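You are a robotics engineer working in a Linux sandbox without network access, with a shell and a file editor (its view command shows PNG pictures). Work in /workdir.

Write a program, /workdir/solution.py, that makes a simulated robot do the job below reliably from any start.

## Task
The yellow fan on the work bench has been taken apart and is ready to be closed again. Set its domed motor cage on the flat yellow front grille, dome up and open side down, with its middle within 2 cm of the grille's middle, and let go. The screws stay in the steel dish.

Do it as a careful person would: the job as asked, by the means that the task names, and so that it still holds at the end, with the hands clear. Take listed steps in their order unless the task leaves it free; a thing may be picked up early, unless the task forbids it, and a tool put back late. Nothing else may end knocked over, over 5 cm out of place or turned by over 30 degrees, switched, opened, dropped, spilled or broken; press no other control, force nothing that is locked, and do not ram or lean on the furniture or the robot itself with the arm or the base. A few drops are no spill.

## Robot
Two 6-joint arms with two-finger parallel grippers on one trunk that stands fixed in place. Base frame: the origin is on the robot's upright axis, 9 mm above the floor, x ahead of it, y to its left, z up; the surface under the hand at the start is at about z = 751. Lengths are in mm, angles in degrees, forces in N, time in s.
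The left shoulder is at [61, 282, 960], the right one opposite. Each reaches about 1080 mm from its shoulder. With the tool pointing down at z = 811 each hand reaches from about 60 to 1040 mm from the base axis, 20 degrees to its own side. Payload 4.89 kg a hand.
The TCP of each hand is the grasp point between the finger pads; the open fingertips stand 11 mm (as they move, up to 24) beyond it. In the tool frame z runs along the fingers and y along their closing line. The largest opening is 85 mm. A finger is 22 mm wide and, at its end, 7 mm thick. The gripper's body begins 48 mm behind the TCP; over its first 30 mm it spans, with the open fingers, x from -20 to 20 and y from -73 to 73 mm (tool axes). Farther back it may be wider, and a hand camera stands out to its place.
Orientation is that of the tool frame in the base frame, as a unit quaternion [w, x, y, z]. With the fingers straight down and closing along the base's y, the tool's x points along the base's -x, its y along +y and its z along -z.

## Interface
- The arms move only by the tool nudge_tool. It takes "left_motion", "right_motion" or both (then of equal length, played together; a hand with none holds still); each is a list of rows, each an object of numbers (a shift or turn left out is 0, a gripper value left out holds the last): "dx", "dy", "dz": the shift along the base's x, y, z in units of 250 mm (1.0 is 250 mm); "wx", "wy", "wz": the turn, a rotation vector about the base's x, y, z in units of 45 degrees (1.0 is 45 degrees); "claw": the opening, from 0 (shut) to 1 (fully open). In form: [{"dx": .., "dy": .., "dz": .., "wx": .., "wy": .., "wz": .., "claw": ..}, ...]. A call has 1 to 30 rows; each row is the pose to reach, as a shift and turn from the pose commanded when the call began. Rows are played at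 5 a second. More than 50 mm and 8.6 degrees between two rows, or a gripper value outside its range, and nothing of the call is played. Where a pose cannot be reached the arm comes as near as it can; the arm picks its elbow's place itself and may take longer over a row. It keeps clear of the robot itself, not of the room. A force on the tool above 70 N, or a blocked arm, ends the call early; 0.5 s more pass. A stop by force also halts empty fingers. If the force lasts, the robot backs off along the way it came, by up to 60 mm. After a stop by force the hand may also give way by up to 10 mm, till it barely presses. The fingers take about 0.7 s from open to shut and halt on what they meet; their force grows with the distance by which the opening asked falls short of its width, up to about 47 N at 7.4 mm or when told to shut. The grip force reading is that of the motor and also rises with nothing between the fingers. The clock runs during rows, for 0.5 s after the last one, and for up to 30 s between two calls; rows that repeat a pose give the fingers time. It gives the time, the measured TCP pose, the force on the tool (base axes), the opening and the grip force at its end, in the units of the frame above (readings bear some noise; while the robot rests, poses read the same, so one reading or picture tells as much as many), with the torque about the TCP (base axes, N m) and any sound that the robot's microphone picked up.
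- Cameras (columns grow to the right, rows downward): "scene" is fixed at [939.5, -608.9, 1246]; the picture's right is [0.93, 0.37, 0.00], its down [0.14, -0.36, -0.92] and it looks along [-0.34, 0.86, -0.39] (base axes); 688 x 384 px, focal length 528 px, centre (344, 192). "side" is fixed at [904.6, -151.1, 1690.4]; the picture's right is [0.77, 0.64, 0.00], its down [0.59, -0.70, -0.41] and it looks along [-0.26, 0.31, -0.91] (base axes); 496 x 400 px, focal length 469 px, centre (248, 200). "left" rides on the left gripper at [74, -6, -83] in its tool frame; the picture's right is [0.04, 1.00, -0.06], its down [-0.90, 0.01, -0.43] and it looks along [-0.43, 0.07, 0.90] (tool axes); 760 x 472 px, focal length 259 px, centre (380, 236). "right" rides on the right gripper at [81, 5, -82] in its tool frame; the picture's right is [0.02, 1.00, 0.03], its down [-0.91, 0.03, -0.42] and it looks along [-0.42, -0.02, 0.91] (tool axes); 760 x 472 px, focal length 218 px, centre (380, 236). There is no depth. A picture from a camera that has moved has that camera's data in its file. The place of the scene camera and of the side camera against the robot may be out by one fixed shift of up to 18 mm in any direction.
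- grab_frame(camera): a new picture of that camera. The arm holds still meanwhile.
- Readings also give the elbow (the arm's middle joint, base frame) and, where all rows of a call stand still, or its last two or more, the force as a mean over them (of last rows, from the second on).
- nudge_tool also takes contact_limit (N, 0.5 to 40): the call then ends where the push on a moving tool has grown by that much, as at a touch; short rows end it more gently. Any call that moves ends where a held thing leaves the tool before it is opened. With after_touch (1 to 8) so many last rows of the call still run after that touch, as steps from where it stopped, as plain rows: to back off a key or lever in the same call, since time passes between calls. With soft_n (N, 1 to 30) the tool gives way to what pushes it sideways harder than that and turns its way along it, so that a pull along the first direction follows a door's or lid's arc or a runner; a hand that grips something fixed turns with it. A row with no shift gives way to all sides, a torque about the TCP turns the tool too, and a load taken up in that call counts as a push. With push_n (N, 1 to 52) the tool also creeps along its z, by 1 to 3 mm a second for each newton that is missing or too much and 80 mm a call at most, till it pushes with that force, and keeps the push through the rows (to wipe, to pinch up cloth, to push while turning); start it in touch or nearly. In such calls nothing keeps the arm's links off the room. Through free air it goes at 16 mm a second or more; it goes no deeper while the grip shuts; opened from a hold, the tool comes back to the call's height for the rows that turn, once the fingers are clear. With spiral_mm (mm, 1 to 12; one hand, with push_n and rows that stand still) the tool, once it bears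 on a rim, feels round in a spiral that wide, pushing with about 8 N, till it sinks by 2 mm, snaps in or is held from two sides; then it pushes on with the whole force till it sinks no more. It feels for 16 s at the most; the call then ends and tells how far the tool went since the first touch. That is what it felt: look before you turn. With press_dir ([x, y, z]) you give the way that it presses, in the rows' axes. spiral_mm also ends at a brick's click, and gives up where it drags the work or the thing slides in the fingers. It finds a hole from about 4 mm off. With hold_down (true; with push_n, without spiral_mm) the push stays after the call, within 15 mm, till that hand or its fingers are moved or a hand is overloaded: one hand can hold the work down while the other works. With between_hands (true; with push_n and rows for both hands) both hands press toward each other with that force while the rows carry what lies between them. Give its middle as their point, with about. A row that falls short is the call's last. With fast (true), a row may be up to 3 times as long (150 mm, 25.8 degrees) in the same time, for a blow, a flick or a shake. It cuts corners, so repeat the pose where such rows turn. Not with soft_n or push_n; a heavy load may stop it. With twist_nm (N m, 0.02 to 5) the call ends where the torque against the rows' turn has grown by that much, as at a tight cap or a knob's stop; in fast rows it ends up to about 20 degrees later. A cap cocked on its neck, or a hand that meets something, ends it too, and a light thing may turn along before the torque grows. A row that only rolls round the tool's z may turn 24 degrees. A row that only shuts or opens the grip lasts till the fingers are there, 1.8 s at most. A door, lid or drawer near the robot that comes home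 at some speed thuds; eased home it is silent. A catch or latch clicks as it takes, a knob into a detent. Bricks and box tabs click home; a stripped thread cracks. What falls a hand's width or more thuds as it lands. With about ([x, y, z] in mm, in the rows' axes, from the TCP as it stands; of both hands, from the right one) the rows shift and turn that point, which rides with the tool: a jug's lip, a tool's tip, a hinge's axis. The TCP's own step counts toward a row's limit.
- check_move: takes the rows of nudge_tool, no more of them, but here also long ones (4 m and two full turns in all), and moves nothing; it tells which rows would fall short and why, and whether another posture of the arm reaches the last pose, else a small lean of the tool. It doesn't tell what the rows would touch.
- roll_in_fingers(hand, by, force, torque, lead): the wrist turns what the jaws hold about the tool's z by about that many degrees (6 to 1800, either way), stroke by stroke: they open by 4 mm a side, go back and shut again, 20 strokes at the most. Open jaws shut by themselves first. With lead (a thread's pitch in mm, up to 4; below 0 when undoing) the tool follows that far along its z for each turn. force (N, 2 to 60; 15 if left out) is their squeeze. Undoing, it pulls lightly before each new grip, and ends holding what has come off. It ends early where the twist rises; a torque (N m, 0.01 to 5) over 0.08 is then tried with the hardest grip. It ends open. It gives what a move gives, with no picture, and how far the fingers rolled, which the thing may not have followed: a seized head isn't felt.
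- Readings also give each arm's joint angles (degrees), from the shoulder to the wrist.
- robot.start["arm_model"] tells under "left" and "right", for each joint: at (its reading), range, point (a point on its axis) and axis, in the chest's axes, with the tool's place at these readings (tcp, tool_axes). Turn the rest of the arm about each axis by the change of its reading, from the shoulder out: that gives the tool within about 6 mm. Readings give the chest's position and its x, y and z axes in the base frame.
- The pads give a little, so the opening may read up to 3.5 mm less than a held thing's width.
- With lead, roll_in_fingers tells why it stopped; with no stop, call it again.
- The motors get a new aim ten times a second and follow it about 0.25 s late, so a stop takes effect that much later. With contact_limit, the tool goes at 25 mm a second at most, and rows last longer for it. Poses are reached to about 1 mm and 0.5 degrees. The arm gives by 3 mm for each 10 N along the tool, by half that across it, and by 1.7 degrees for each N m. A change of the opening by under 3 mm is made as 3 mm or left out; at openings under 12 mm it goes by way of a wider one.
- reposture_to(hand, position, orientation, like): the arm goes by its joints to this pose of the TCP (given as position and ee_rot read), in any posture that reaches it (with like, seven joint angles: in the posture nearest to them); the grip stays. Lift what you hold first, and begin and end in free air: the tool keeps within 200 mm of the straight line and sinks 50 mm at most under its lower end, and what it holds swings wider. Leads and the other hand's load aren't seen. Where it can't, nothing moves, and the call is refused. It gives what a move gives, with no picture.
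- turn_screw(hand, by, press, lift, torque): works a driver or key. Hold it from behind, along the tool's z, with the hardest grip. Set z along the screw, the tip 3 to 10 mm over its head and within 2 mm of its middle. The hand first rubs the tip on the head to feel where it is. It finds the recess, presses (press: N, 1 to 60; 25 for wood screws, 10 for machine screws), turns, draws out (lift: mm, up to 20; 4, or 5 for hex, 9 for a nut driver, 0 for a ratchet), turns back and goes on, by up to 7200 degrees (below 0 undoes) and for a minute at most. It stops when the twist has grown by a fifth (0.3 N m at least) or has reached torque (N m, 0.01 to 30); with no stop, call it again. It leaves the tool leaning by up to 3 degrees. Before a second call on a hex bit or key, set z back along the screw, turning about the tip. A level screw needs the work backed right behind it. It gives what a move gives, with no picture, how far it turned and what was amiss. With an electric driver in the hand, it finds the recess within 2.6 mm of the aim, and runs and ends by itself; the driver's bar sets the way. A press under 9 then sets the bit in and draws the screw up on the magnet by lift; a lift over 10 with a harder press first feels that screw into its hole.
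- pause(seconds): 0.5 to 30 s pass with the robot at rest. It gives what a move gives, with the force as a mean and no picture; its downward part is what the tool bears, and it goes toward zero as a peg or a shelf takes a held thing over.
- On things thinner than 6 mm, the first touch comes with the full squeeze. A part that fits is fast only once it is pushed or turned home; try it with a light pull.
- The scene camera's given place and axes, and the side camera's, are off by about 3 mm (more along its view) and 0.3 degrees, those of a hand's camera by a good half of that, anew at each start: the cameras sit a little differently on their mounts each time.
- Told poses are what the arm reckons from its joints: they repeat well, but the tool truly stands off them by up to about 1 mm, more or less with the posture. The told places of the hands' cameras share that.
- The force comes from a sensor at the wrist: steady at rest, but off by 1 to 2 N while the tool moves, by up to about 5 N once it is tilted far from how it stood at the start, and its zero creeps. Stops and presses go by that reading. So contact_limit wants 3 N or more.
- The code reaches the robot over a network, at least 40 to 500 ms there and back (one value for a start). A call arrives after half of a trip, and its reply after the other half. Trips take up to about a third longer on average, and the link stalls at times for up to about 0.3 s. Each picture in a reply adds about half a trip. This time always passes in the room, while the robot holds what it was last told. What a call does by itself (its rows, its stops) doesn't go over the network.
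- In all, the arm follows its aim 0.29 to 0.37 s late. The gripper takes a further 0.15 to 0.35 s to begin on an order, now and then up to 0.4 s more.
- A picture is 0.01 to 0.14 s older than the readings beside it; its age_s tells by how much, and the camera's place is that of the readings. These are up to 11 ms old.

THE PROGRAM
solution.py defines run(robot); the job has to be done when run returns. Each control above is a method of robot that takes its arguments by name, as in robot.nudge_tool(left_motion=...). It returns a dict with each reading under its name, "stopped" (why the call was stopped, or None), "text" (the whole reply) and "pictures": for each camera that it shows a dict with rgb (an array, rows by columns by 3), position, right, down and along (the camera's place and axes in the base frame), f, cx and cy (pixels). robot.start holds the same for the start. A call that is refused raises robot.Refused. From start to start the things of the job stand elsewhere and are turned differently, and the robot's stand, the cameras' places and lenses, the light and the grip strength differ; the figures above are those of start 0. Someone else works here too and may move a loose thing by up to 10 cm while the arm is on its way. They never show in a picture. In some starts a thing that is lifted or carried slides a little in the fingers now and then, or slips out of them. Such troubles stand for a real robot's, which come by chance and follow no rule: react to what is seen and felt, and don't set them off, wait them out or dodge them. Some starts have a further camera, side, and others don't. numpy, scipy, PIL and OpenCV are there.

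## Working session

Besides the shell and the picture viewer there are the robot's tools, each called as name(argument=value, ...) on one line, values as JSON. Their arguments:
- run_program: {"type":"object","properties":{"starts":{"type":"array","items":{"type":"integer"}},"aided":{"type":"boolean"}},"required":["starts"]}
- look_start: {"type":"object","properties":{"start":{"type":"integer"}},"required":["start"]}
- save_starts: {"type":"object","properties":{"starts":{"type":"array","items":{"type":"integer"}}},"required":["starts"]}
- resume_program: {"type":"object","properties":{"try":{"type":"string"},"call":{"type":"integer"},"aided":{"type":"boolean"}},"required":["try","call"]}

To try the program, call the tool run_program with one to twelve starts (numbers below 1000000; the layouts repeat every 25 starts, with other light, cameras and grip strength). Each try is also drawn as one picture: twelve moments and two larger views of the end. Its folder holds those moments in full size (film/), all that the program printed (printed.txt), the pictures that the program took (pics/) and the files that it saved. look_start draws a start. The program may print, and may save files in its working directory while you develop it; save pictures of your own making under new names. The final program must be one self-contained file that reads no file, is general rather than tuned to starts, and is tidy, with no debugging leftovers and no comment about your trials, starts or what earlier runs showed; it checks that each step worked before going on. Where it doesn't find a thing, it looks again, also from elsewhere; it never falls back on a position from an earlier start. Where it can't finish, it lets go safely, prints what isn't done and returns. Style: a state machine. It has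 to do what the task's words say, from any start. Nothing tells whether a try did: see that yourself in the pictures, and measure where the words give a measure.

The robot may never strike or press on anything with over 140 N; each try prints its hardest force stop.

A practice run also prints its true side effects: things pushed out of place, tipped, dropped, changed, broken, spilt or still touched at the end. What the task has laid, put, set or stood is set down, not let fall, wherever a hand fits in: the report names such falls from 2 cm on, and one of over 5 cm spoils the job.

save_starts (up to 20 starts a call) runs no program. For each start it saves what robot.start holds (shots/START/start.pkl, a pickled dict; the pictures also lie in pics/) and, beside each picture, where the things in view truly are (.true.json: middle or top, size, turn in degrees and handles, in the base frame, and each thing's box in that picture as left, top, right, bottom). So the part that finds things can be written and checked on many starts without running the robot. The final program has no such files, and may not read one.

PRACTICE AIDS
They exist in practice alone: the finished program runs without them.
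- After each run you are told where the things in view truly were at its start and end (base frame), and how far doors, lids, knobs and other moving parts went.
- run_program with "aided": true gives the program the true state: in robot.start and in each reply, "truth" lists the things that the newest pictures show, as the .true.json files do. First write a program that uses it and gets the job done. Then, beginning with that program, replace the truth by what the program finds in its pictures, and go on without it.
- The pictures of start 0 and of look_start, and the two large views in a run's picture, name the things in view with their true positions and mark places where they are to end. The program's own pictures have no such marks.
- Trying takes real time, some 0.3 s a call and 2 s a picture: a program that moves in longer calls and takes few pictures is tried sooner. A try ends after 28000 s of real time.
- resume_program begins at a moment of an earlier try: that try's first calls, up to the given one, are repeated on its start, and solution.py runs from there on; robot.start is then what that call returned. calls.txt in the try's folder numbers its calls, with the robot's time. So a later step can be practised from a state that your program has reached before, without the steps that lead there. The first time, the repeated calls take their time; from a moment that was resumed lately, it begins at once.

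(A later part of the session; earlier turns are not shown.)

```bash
export OMP_NUM_THREADS=1 OPENBLAS_NUM_THREADS=1; python3 dev/t_start.py > dev/o1.txt 2>&1 & python3 dev/t_start.py side > dev/o2.txt 2>&1; wait; cat dev/o1.txt dev/o2.txt
```

```text
0 {'cage': 0.92, 'grille': 0.94} | C   0.6  -2.1   0.0 yaw   0.3 tilt  0.2 | G  -0.8  -3.1   3.2 yaw  -0.3 tilt  0.1 1.0
1 {'grille': 0.93} | C None | G  -3.0   0.2   0.7 yaw  -0.5 tilt  0.0 1.9
2 {'cage': 0.85, 'grille': 0.96} | C   1.1   0.3  -0.7 yaw  -0.5 tilt  0.1 | G   2.0   0.5  -0.7 yaw  -0.0 tilt  0.1 1.4
3 {'cage': 0.84, 'grille': 0.93} | C  -1.0  -0.2   1.3 yaw   0.1 tilt  0.2 | G  -1.6  -0.4   0.5 yaw  -0.2 tilt  0.1 0.9
4 {'cage': 0.85, 'grille': 0.91} | C  -3.6   1.5   1.6 yaw  -0.3 tilt  0.3 | G  -2.7   1.8   0.7 yaw   0.2 tilt  0.1 1.5
5 {'cage': 0.89, 'grille': 0.94} | C   0.6   0.2   1.5 yaw  -0.1 tilt  0.1 | G  -0.6  -0.6   1.9 yaw  -0.1 tilt  0.1 1.4
6 {'cage': 0.85, 'grille': 0.77} | C   0.1  -2.2   0.6 yaw   0.0 tilt  0.4 | G  -1.1  -2.4   1.4 yaw   0.3 tilt  0.1 1.4
7 {'cage': 0.09, 'grille': 0.74} | C None | G  -1.8  -0.2   0.3 yaw   0.3 tilt  0.0 2.1
8 {'cage': 0.92, 'grille': 0.95} | C  -0.4  -1.4   1.5 yaw  -0.5 tilt  0.3 | G  -1.2  -2.3   1.4 yaw   0.3 tilt  0.0 0.8
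9 {'cage': 0.79, 'grille': 0.74} | C   0.8   1.5   0.2 yaw   0.4 tilt  0.2 | G  -2.4   0.9   1.8 yaw  -0.0 tilt  0.0 2.0
10 {'cage': 0.77, 'grille': 0.73} | C  -1.3   0.1   3.6 yaw   0.3 tilt  0.1 | G  -3.6  -0.3   4.5 yaw   0.6 tilt  0.0 0.9
11 {'cage': 0.88, 'grille': 0.94} | C   0.3  -1.5   1.1 yaw  -0.4 tilt  0.2 | G  -0.2  -1.5   0.4 yaw   0.2 tilt  0.0 1.4
12 {'cage': 0.88, 'grille': 0.89} | C   0.9  -0.6   0.8 yaw  -0.3 tilt  0.1 | G   1.4   0.4   0.6 yaw   0.0 tilt  0.0 1.4
13 {'cage': 0.92, 'grille': 0.95} | C  -2.2  -0.3   5.1 yaw   0.4 tilt  0.1 | G  -5.6  -1.8   6.7 yaw   0.0 tilt  0.0 1.4
14 {'cage': 0.91, 'grille': 0.96} | C  -0.6  -1.2   1.4 yaw   0.3 tilt  0.3 | G  -2.3  -2.0   2.5 yaw  -0.5 tilt  0.0 1.9
15 {'grille': 0.75} | C None | G   2.4  -1.1  -3.8 yaw   0.4 tilt  0.1 2.0
16 {'cage': 0.87, 'grille': 0.95} | C   1.2   0.3   1.8 yaw  -0.4 tilt  0.3 | G  -2.1  -0.0   5.4 yaw  -0.1 tilt  0.0 0.9
17 {'cage': 0.92, 'grille': 0.93} | C  -0.6   0.9   1.9 yaw  -0.1 tilt  0.1 | G  -0.9   0.0   2.3 yaw   0.1 tilt  0.0 1.5
18 {'cage': 0.81, 'grille': 0.84} | C   1.9  -0.3   0.0 yaw   0.7 tilt  0.2 | G  -1.6   0.9   1.6 yaw   0.4 tilt  0.0 1.4
19 {'cage': 0.9, 'grille': 0.93} | C   0.6  -0.1   0.3 yaw   0.1 tilt  0.1 | G   0.8  -1.3   0.9 yaw   0.3 tilt  0.1 1.5
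0 {'cage': 0.92, 'grille': 0.91} | C   0.8  -2.1  -0.2 yaw   0.3 tilt  0.2 | G  -0.7  -1.8   2.8 yaw   0.1 tilt  0.1 0.7
1 {'grille': 0.86} | C None | G  -2.4   0.2  -0.4 yaw  -0.6 tilt  0.0 1.4
2 {'cage': 0.82, 'grille': 0.95} | C   1.1  -0.3  -1.4 yaw  -0.6 tilt  0.4 | G   3.7   1.3  -1.6 yaw  -0.1 tilt  0.1 1.0
3 {'cage': 0.86, 'grille': 0.92} | C  -0.8  -0.4   1.0 yaw   0.1 tilt  0.1 | G  -1.1  -0.0  -0.1 yaw  -0.1 tilt  0.1 0.7
4 {'cage': 0.84, 'grille': 0.89} | C  -3.5   1.3   1.3 yaw  -0.3 tilt  0.3 | G  -1.7   2.5  -0.3 yaw   0.2 tilt  0.1 1.1
5 {'cage': 0.86, 'grille': 0.91} | C   0.6   0.2   1.4 yaw  -0.1 tilt  0.1 | G  -0.0  -0.5   1.5 yaw  -0.1 tilt  0.2 1.1
6 {'cage': 0.92, 'grille': 0.96} | C   0.2  -2.2   0.4 yaw   0.0 tilt  0.4 | G  -0.8  -2.5   1.2 yaw   0.2 tilt  0.2 1.1
7 {'grille': 0.89} | C None | G  -0.4   1.2  -1.0 yaw   0.5 tilt  0.0 1.7
8 {'cage': 0.94, 'grille': 0.95} | C  -0.5  -1.1   1.4 yaw  -0.5 tilt  0.3 | G  -2.1  -2.0   2.7 yaw   0.4 tilt  0.0 0.7
9 {'cage': 0.86, 'grille': 0.87} | C   0.7   1.3   0.1 yaw   0.4 tilt  0.2 | G  -1.4   1.5   0.6 yaw  -0.0 tilt  0.0 0.7
10 {'cage': 0.68, 'grille': 0.54} | C  -1.2   0.3   3.3 yaw   0.3 tilt  0.1 | G None 0.6
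11 {'cage': 0.85, 'grille': 0.91} | C   0.3  -1.4   1.1 yaw  -0.4 tilt  0.2 | G  -0.6  -1.4   0.6 yaw   0.3 tilt  0.0 1.5
12 {'cage': 0.88, 'grille': 0.9} | C   1.2  -0.7   0.5 yaw  -0.2 tilt  0.1 | G   2.5   0.9  -0.2 yaw   0.0 tilt  0.1 1.1
13 {'cage': 0.93, 'grille': 0.89} | C  -2.0  -0.6   4.7 yaw   0.4 tilt  0.1 | G  -3.6  -1.4   5.0 yaw   0.1 tilt  0.0 1.1
14 {'cage': 0.93, 'grille': 0.92} | C  -0.4  -1.2   1.1 yaw   0.4 tilt  0.3 | G  -1.6  -1.5   1.8 yaw  -0.4 tilt  0.0 1.5
15 {'cage': 0.9, 'grille': 0.94} | C   1.7  -1.6  -3.1 yaw   0.2 tilt  0.2 | G   2.2  -0.7  -4.0 yaw   0.4 tilt  0.1 1.5
16 {'cage': 0.85, 'grille': 0.88} | C   1.3   0.3   1.7 yaw  -0.4 tilt  0.3 | G  -0.6   0.5   4.2 yaw  -0.2 tilt  0.0 1.0
17 {'cage': 0.92, 'grille': 0.91} | C  -0.8   1.0   2.0 yaw  -0.0 tilt  0.1 | G  -1.0   0.3   2.2 yaw   0.1 tilt  0.0 1.5
18 {'cage': 0.81, 'grille': 0.8} | C   1.9  -0.6  -0.2 yaw   0.7 tilt  0.2 | G  -1.4   1.3   1.4 yaw   0.5 tilt  0.0 0.6
19 {'cage': 0.9, 'grille': 0.9} | C   0.8  -0.2   0.0 yaw   0.1 tilt  0.1 | G   1.6  -0.6   0.2 yaw   0.5 tilt  0.0 1.0
```

```bash
cd /workdir && ls -la . dev runs && wc -l dev/sol.py && sed -n 1,400p dev/sol.py
```

```text
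.:
total 36
drwxr-xr-x  7 agent agent 4096 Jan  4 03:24 .
drwxr-xr-x 22 root  root  4096 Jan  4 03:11 ..
drwxr-xr-x  2 agent agent 4096 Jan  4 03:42 dev
drwxr-xr-x  2 agent agent 4096 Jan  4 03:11 pics
drwxr-xr-x  4 agent agent 4096 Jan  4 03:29 runs
drwxr-xr-x 22 agent agent 4096 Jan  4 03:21 shots
-rw-r--r--  1 agent agent 4824 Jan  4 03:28 solution.py
drwxr-xr-x  3 agent agent 4096 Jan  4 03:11 start0

dev:
total 28544
drwxr-xr-x 2 agent agent    4096 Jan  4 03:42 .
drwxr-xr-x 7 agent agent    4096 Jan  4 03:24 ..
-rw-r--r-- 1 agent agent 3765259 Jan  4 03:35 a.png
-rw-r--r-- 1 agent agent 2453639 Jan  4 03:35 b.png
-rw-r--r-- 1 agent agent    2858 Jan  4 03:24 base.py
-rw-r--r-- 1 agent agent 3015381 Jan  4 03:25 c.png
-rw-r--r-- 1 agent agent 3903241 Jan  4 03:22 crop.png
-rw-r--r-- 1 agent agent     730 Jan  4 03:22 crop.py
-rw-r--r-- 1 agent agent     947 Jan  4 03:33 data.py
-rw-r--r-- 1 agent agent 4757817 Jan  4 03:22 m_left.png
-rw-r--r-- 1 agent agent 4800518 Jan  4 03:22 m_right.png
-rw-r--r-- 1 agent agent 3484096 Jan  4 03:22 m_scene.png
-rw-r--r-- 1 agent agent 2928547 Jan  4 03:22 m_side.png
-rw-r--r-- 1 agent agent     848 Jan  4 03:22 mont.py
-rw-r--r-- 1 agent agent    2302 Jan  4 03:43 o1.txt
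-rw-r--r-- 1 agent agent    2298 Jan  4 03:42 o2.txt
-rw-r--r-- 1 agent agent    1550 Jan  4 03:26 rect.py
-rw-r--r-- 1 agent agent    2696 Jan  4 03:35 shape.py
-rw-r--r-- 1 agent agent   46784 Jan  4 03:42 sol.py
-rw-r--r-- 1 agent agent     753 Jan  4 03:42 t_start.py
-rw-r--r-- 1 agent agent    5387 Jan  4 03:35 vis0.py

runs:
total 16
drwxr-xr-x 4 agent agent 4096 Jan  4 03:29 .
drwxr-xr-x 7 agent agent 4096 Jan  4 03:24 ..
drwxr-xr-x 4 agent agent 4096 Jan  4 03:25 002_start0
drwxr-xr-x 4 agent agent 4096 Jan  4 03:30 003_start0
991 dev/sol.py
"""Set the fan's domed motor cage on its front grille.

The dome is wider than the jaws, so the cage is pinched by the upright plate of its stand, on the
side away from the cord. It is turned until the cord trails behind, carried low, centred over the
grille by sight and lowered by touch. Both parts are found by fitting their outlines to the yellow
in the pictures of all cameras.

Lengths are in mm, angles in degrees, poses are 4 x 4 matrices in the base frame. A part's own
frame stands on its axis, level with what the part stands on; the cage's x points to its plate.
"""
from collections import namedtuple
from itertools import product

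import cv2
import numpy as np
from scipy.spatial.transform import Rotation

HANDS = ("left", "right")
BENCH_Z = 760.0         # rough height of the bench; only a first guess for the search
SEAT_Z = 20.0           # height of the cage's frame over the grille's when it is seated
CARRY_Z = 43.0          # height of the carried cage: its impeller just clears the grille
PLATE_X = 104.0         # from the cage's axis to the middle of the plate's thickness
PINCH_Z = 108.0         # height of the TCP on the plate
PLATE_WIDTHS = (4.0, 9.8)   # openings that tell of the plate, and nothing else, in the jaws
JAWS = 85.0
ENTRY_OPENING = 21.0    # lets one finger pass between the plate and the dome
FINGERTIP = 24.0
BACK_OFF = 80.0         # along the tool, from the pinch to where the fingers are clear
ROLL_LIMIT = 168.0
ARM_GAP = 210.0         # least distance between the middle lines of the two arms
DOWN = np.diag([-1.0, 1.0, -1.0])


# ------------------------------------------------------------------------------------ geometry

def rot(vector):
    return Rotation.from_rotvec(np.asarray(vector, float), degrees=True).as_matrix()


def rotvec(matrix):
    return Rotation.from_matrix(matrix).as_rotvec(degrees=True)


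def frame(rotation=np.eye(3), position=(0, 0, 0)):
    pose = np.eye(4)
    pose[:3, :3], pose[:3, 3] = rotation, position
    return pose


def upright(position, yaw):
    return frame(rot([0, 0, yaw]), position)


def apply(pose, points):
    return np.asarray(points, float) @ pose[:3, :3].T + pose[:3, 3]


def raised(pose, by):
    return frame(position=(0, 0, by)) @ pose


def backed(tool, by):
    return tool @ frame(position=(0, 0, -by))


def wrap(angle):
    return (angle + 180.0) % 360.0 - 180.0


def heading(vector):
    return np.degrees(np.arctan2(vector[1], vector[0]))


def yaw_of(pose):
    return heading([pose[0, 0] + pose[1, 1], pose[1, 0] - pose[0, 1]])


def tilt_of(pose):
    return np.degrees(np.arccos(np.clip(pose[2, 2], -1, 1)))


def gap(a, b):
    """Distance and angle between two poses."""
    return np.linalg.norm(a[:3, 3] - b[:3, 3]), np.linalg.norm(rotvec(a[:3, :3] @ b[:3, :3].T))


def close_to(a, b, distance, angle):
    apart, turned = gap(a, b)
    return apart <= distance and turned <= angle


def lean_to(direction):
    """Rotation vector that takes straight down to this direction."""
    axis = np.cross([0, 0, -1], direction)
    size = np.linalg.norm(axis)
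    return axis / max(size, 1e-9) * np.degrees(np.arctan2(size, -direction[2]))


def eased(steps):
    """Fractions of a way that starts and ends gently and is nowhere faster than 1 / steps."""
    count = max(1, int(np.ceil(1.5 * steps)))
    t = np.arange(1, count + 1) / count
    return t * t * (3 - 2 * t)


def blend(a, b, t):
    turn = rotvec(b[:3, :3] @ a[:3, :3].T)
    return frame(rot(turn * t) @ a[:3, :3], a[:3, 3] + t * (b[:3, 3] - a[:3, 3]))


def line(a, b, step, turn_step=5.0):
    distance, angle = gap(a, b)
    return [blend(a, b, t) for t in eased(max(distance / step, angle / turn_step))]


# -------------------------------------------------------------------------------- the two parts

def circle(radius, z, x=0.0, count=48):
    angles = np.arange(count) * 2 * np.pi / count
    return np.c_[x + radius * np.cos(angles), radius * np.sin(angles), np.full(count, z)]


def box(xs, ys, zs):
    return np.array(list(product(xs, ys, zs)), float)


def at_corners(points):
    return [points @ rot([0, 0, angle]).T for angle in (45, 135, 225, 315)]


def cage_solids():
    profile = ((83.5, 21), (81, 60), (81, 100), (76, 110), (69.5, 118), (56, 123.5), (30, 128.5))
    leg = np.vstack([box((68, 102), (33, 47), [106.5]), box((84, 102), (18, 32), [25.5])])
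    tab = np.vstack([circle(9.5, z, x, 12) for x in (86, 108) for z in (20, 22.5)])
    plate = np.vstack([box((100.4, 108.6), (-54.8, 54.8), [117]),
                       box((100.4, 108.6), (-34.8, 34.8), [23.5])])
    return {"body": [np.vstack([circle(r, z) for r, z in profile]),
                     np.vstack([circle(92.5, 19), circle(92.5, 23)]), *at_corners(tab)],
            "stand": [plate, leg, leg * [1, -1, 1], box((66, 82), (-8, 8), (98, 114))],
            "marks": [box((1.4, 24.6), (-20.5, 20.5), [128.5]),
                      box((-19.7, -8.4), (-12.3, 0.4), (128.5, 137.7))]}


def grille_solids():
    levels = ((3.5, 97.5, 26.2, 38.5), (16, 101, 29.2, 39.5), (31, 99, 27.6, 39.9))
    lobe = np.vstack([np.vstack([circle(tip, z, 109.3, 24), box([86], (-neck, neck), [z])])
                      for z, _, tip, neck in levels])
    return {"ring": [np.vstack([circle(r, z) for z, r, _, _ in levels])], "lobes": at_corners(lobe)}


# solids: convex pieces by group; all are yellow but the "marks", the label and the switch.
# bands: (height, inner radius, outer radius, weight) of rings that are yellow (+) or not (-).
# yaws: the headings from which a search starts. spread: how loosely x, y, z, tilts and yaw are held.
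Part = namedtuple("Part", "solids bands yaws spread")
PARTS = {
    "cage": Part(cage_solids(), ((115, 0, 55, 1.0), (60, 0, 65, 0.5), (115, 135, 160, -0.4)),
                 range(0, 360, 30), np.array([60, 60, 20, 6, 6, 40.0])),
    "grille": Part(grille_solids(), ((26, 80, 98, 1.0), (5, 0, 30, 0.3), (26, 150, 175, -0.6)),
                   range(0, 90, 30), np.array([60, 60, 12, 0.1, 0.1, 40.0])),
}


def hand_solids(tool, opening):
    """Generous convex pieces round a gripper, its camera and its wrist."""
    half = opening / 2
    tip = FINGERTIP - 13 * (opening / JAWS) ** 2
    finger = np.vstack([box((-13, 13), (half - 2, half + 10), [tip + 3]),
                        box((-14, 14), (half - 2, half + 18), [tip - 38])])
    linkage = np.vstack([box((-19, 19), (half - 3, half + 24), [tip - 34]),
                         box((-21, 21), (0, 60 + half / 3), [-62])])
    pieces = [finger, finger * [1, -1, 1], linkage, linkage * [1, -1, 1],
              box((-34, 34), (-42, 42), (-56, -80)), box((-50, 50), (-60, 60), (-300, -70)),
              box((30, 115), (-35, 35), (-135, -65))]
    return [apply(tool, piece) for piece in pieces]


# -------------------------------------------------------------------------------------- seeing

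class View:
    """One picture: how yellow each pixel is, and which pixels the robot hides."""

    def __init__(self, camera, picture, robot_solids):
        self.camera = camera
        self.eye = np.array(picture["position"], float)
        self.axes = np.array([picture[key] for key in ("right", "down", "along")], float)
        self.focal = picture["f"]
        self.centre = np.array([picture["cx"], picture["cy"]]) - 0.5
        rgb = np.asarray(picture["rgb"], np.float32)[..., :3]
        red, green, blue = cv2.split(cv2.GaussianBlur(rgb, (0, 0), 0.6))
        chroma = np.minimum(red, green) - blue - 0.4 * np.maximum(red - green, 0)
        yellow = chroma / (np.maximum(red, green) + 12)
        self.yellow = np.clip(yellow / max(np.percentile(yellow, 99.5), 0.45), 0, 1).astype("f4")
        self.hidden = self.paint(robot_solids, np.zeros(3))

    def local(self, points, shift):
        return (points - self.eye) @ self.axes.T - shift

    def pixels(self, points, shift):
        local = self.local(points, shift)
        return self.centre + self.focal * local[..., :2] / np.maximum(local[..., 2:], 1e-3)

    def hull(self, points, shift):
        """Order and pixels of the corners of a convex piece's outline; None if not in front."""
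        if self.local(points, shift)[:, 2].min() < 10:
            return None
        uv = self.pixels(points, shift)
        order = cv2.convexHull(uv.astype("f4"), returnPoints=False)[:, 0]
        return order, uv[order]

    def paint(self, solids, shift):
        mask = np.zeros(self.yellow.shape, np.uint8)
        for hull in filter(None, (self.hull(solid, shift) for solid in solids)):
            cv2.fillConvexPoly(mask, np.round(hull[1] * 8).astype(np.int32), 1, shift=3)
        return mask

    @staticmethod
    def read(image, uv, outside=0):
        uv = np.clip(uv, -100, 10000).astype("f4")
        return cv2.remap(image, uv[..., 0], uv[..., 1], cv2.INTER_LINEAR, borderValue=outside)

    def outline(self, solid, shift, spacing):
        """Points round a convex piece's outline, with their outward normals in the picture."""
        hull = self.hull(solid, shift)
        if hull is None or len(hull[0]) < 3:
            return np.zeros((0, 3)), np.zeros((0, 2))
        order, uv = hull
        sides = np.roll(uv, -1, 0) - uv
        lengths = np.linalg.norm(sides, axis=1) + 1e-9
        way = np.r_[0, np.cumsum(lengths)]
        at = np.arange(spacing / 2, way[-1], max(spacing, way[-1] / 400))
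        side = np.searchsorted(way, at) - 1
        t = ((at - way[side]) / lengths[side])[:, None]
        points = solid[order[side]] * (1 - t) + solid[np.roll(order, -1)[side]] * t
        return points, sides[side, ::-1] * [1, -1] / lengths[side, None]

    def find_edges(self, uv, normals, reach):
        """How far along each normal, in pixels, the yellow ends, and whether it does."""
        steps = np.arange(-reach - 4, reach + 4.01, 0.5)
        profiles = self.read(self.yellow, uv[:, None] + normals[:, None] * steps[:, None], 1)
        windows = np.lib.stride_tricks.sliding_window_view(profiles, 17, axis=1)
        steps = steps[8:-8]
        inner = windows[..., 4:7].mean(-1)
        drop = (inner - windows[..., 11:].max(-1)) * (inner > 0.45) * np.minimum(inner / 0.7, 1)
        best = np.argmax(drop * np.exp(-0.5 * (steps / (reach + 1)) ** 2), 1)
        rows = np.arange(len(best))
        window = windows[rows, best]
        high, low = window[:, 3:9].max(1, keepdims=True), window[:, 11:14].mean(1, keepdims=True)
        share = np.clip((window[:, 5:12] - low) / np.maximum(high - low, 1e-3), 0, 1)
        return steps[best] - 1.75 + 0.5 * share.sum(1), drop[rows, best] > 0.16


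Match = namedtuple("Match", "points groups slopes errors found pixel_size")
Estimate = namedtuple("Estimate", "poses shifts support")


def yellow_solids(poses):
    return [apply(pose, solid) for name, pose in poses.items()
            for group, solids in PARTS[name].solids.items() if group != "marks" for solid in solids]


def match_outline(view, name, pose, shift, cover, reach, spacing):
    """Compare the outline that a part would show with the picture; errors and reach are in mm."""
    from_above = apply(np.linalg.inv(pose), view.eye) - [0, 0, 128]
    pieces = []
    for group, solids in PARTS[name].solids.items():
        if group != "marks" or from_above[2] > 0.3 * np.linalg.norm(from_above):
            for solid in solids:
                points, normals = view.outline(apply(pose, solid), shift, spacing)
                pieces.append((points, normals, np.full(len(points), group, "U5")))
    points, normals, groups = (np.concatenate(column) for column in zip(*pieces))
    if not len(points):
        return None
    uv, marks = view.pixels(points, shift), groups == "marks"
    beyond = uv[:, None] + normals[:, None] * np.array([[1.5], [3.0], [4.5]])
    shown = ~view.read(view.hidden, beyond, 1).any(1) & (marks | ~view.read(cover, beyond).any(1))
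    if shown.sum() < 8:
        return None
    normals = np.where(marks[:, None], -normals, normals)[shown]
    local = view.local(points[shown], shift)
    pixel_size = local[:, 2] / view.focal
    errors, found = view.find_edges(uv[shown], normals,
                                    int(np.clip(reach / np.median(pixel_size), 2, 40)))
    slopes = np.c_[normals, -(normals * local[:, :2]).sum(1) / local[:, 2]]
    return Match(points[shown], groups[shown], slopes, errors * pixel_size, found, pixel_size)


class Eyes:
    """Finds the parts in a set of views, allowing for cameras that sit a little off."""

    ROUGH = (26, 20, 14, 9, 6)
    FINE = (12, 9, 6, 4, 3, 2, 2, 2)
    SURE = 0.55         # share of its outline that a part must show to count as seen

    def __init__(self):
        self.fixed_shifts = {}

    def mounting(self, camera):
        """Expected shift of a camera along its own axes, and how far it may be from that."""
        if camera in HANDS:
            return np.zeros(3), np.array([1.5, 1.5, 2.5])
        if camera in self.fixed_shifts:
            return self.fixed_shifts[camera], np.full(3, 3.0)
        return np.zeros(3), np.full(3, 11.0)

    def calibrate(self, estimate):
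        for camera, shift in estimate.shifts.items():
            if camera not in HANDS:
                self.fixed_shifts.setdefault(camera, shift)

    def fit(self, views, start, names, reaches, spacing=3.0):
        """Move the named parts, and the cameras, until the outlines agree with the views."""
        cameras = sorted({view.camera for view in views})
        poses, shifts = dict(start), {camera: self.mounting(camera)[0] for camera in cameras}
        spread = np.concatenate([PARTS[name].spread for name in names]
                                + [self.mounting(camera)[1] for camera in cameras])
        first_camera = 6 * len(names)
        state = np.zeros(len(spread))
        for reach in reaches:
            normal, pull = np.diag(spread ** -2.0), -state / spread ** 2
            tally = {name: {} for name in names}
            for view in views:
                shift, column = shifts[view.camera], first_camera + 3 * cameras.index(view.camera)
                cover = view.paint(yellow_solids(poses), shift)
                for index, name in enumerate(names):
                    match = match_outline(view, name, poses[name], shift, cover, reach, spacing)
                    if match is None:
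                        continue
                    push = match.slopes @ view.axes
                    arms = match.points - poses[name][:3, 3]
                    rows = np.zeros((len(push), len(state)))
                    rows[:, 6 * index:6 * index + 6] = np.c_[push, np.radians(np.cross(arms, push))]
                    rows[:, column:column + 3] = -match.slopes
                    noise = np.hypot(0.5, 0.6 * match.pixel_size)
                    weights = match.found / (1 + (match.errors / (noise + reach / 4)) ** 2) ** 2
                    weights *= spacing / 15 / noise ** 2
                    normal += rows.T @ (rows * weights[:, None])
                    pull += rows.T @ (weights * match.errors)
                    agrees = match.found & (abs(match.errors) < 2 * noise + (reach - 2) / 4)
                    for group in np.unique(match.groups):
                        tally[name].setdefault(group, []).extend(agrees[match.groups == group])
            state += np.linalg.solve(normal, pull)
            for index, name in enumerate(names):
                change = state[6 * index:6 * index + 6]
                poses[name] = frame(rot(change[3:]) @ start[name][:3, :3],
                                    start[name][:3, 3] + change[:3])
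            for camera, change in zip(cameras, state[first_camera:].reshape(-1, 3)):
                shifts[camera] = self.mounting(camera)[0] + change
        return Estimate(poses, shifts, {name: self.support(tally[name], spacing) for name in names})

    @staticmethod
    def support(tally, spacing):
        """Share of the outline that was found, leaning to the group that agrees least."""
        shares = [sum(hits) / (len(hits) + 12 / spacing)
                  for hits in tally.values() if len(hits) * spacing > 40]
        enough = min(1.0, sum(map(sum, tally.values())) * spacing / 200)
        return enough * (min(shares) + np.mean(shares)) / 2 if shares else 0.0

    def likely_places(self, views, name, others, bench_z, count=3, cell=10.0):
        """Places over the bench where the views show a yellow shape of about the part's size."""
        x, y = np.meshgrid(np.arange(150, 1400, cell), np.arange(-950, 1050, cell), indexing="ij")
        offsets = np.arange(-18, 19) * cell
        radii = np.hypot(*np.meshgrid(offsets, offsets))
        score = np.zeros(x.shape, "f4")
        for view in views:
            shift = self.mounting(view.camera)[0]
            solid = cv2.morphologyEx(view.yellow, cv2.MORPH_CLOSE, np.ones((5, 5), np.uint8))
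            votes = np.clip((solid - 0.6) * 8, -1, 1).astype("f4")
            votes[(view.hidden | view.paint(yellow_solids(others), shift)) > 0] = 0
            for height, inner, outer, weight in PARTS[name].bands:
                layer = np.dstack([x, y, np.full(x.shape, bench_z + height)])
                band = ((radii >= inner) & (radii <= outer)).astype("f4")
                seen = view.read(votes, view.pixels(layer, shift))
                score += weight * cv2.filter2D(seen, -1, band / band.sum())
        for _ in range(count):
            peak = np.unravel_index(np.argmax(score), score.shape)
            yield np.array([x[peak], y[peak], bench_z])
            score[np.hypot(x - x[peak], y - y[peak]) < 45] = -np.inf

    def search(self, views, name, others, bench_z):
        """Best estimate of a part whose pose is not known."""
        best = None
        for place in self.likely_places(views, name, others, bench_z):
            rough = [self.fit(views, {**others, name: upright(place, yaw)}, [name], self.ROUGH, 7.0)
                     for yaw in PARTS[name].yaws]
            for guess in sorted(rough, key=lambda guess: -guess.support[name])[:2]:
                fine = self.fit(views, guess.poses, [name], self.FINE)
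                if best is None or fine.support[name] > best.support[name]:
                    best = fine
            if best.support[name] > self.SURE + 0.15:
                break
        return best

    def locate(self, views, expected, bench_z):
        """Estimate of the parts that are seen: where they are expected, or else anywhere."""
        tracked = self.fit(views, expected, list(expected), self.FINE) if expected else None
        poses = dict(tracked.poses) if tracked else {}
        for name in PARTS:
            support = tracked.support[name] if name in expected else 0.0
            if support > self.SURE and close_to(poses[name], expected[name], 8, 4):
                continue
```

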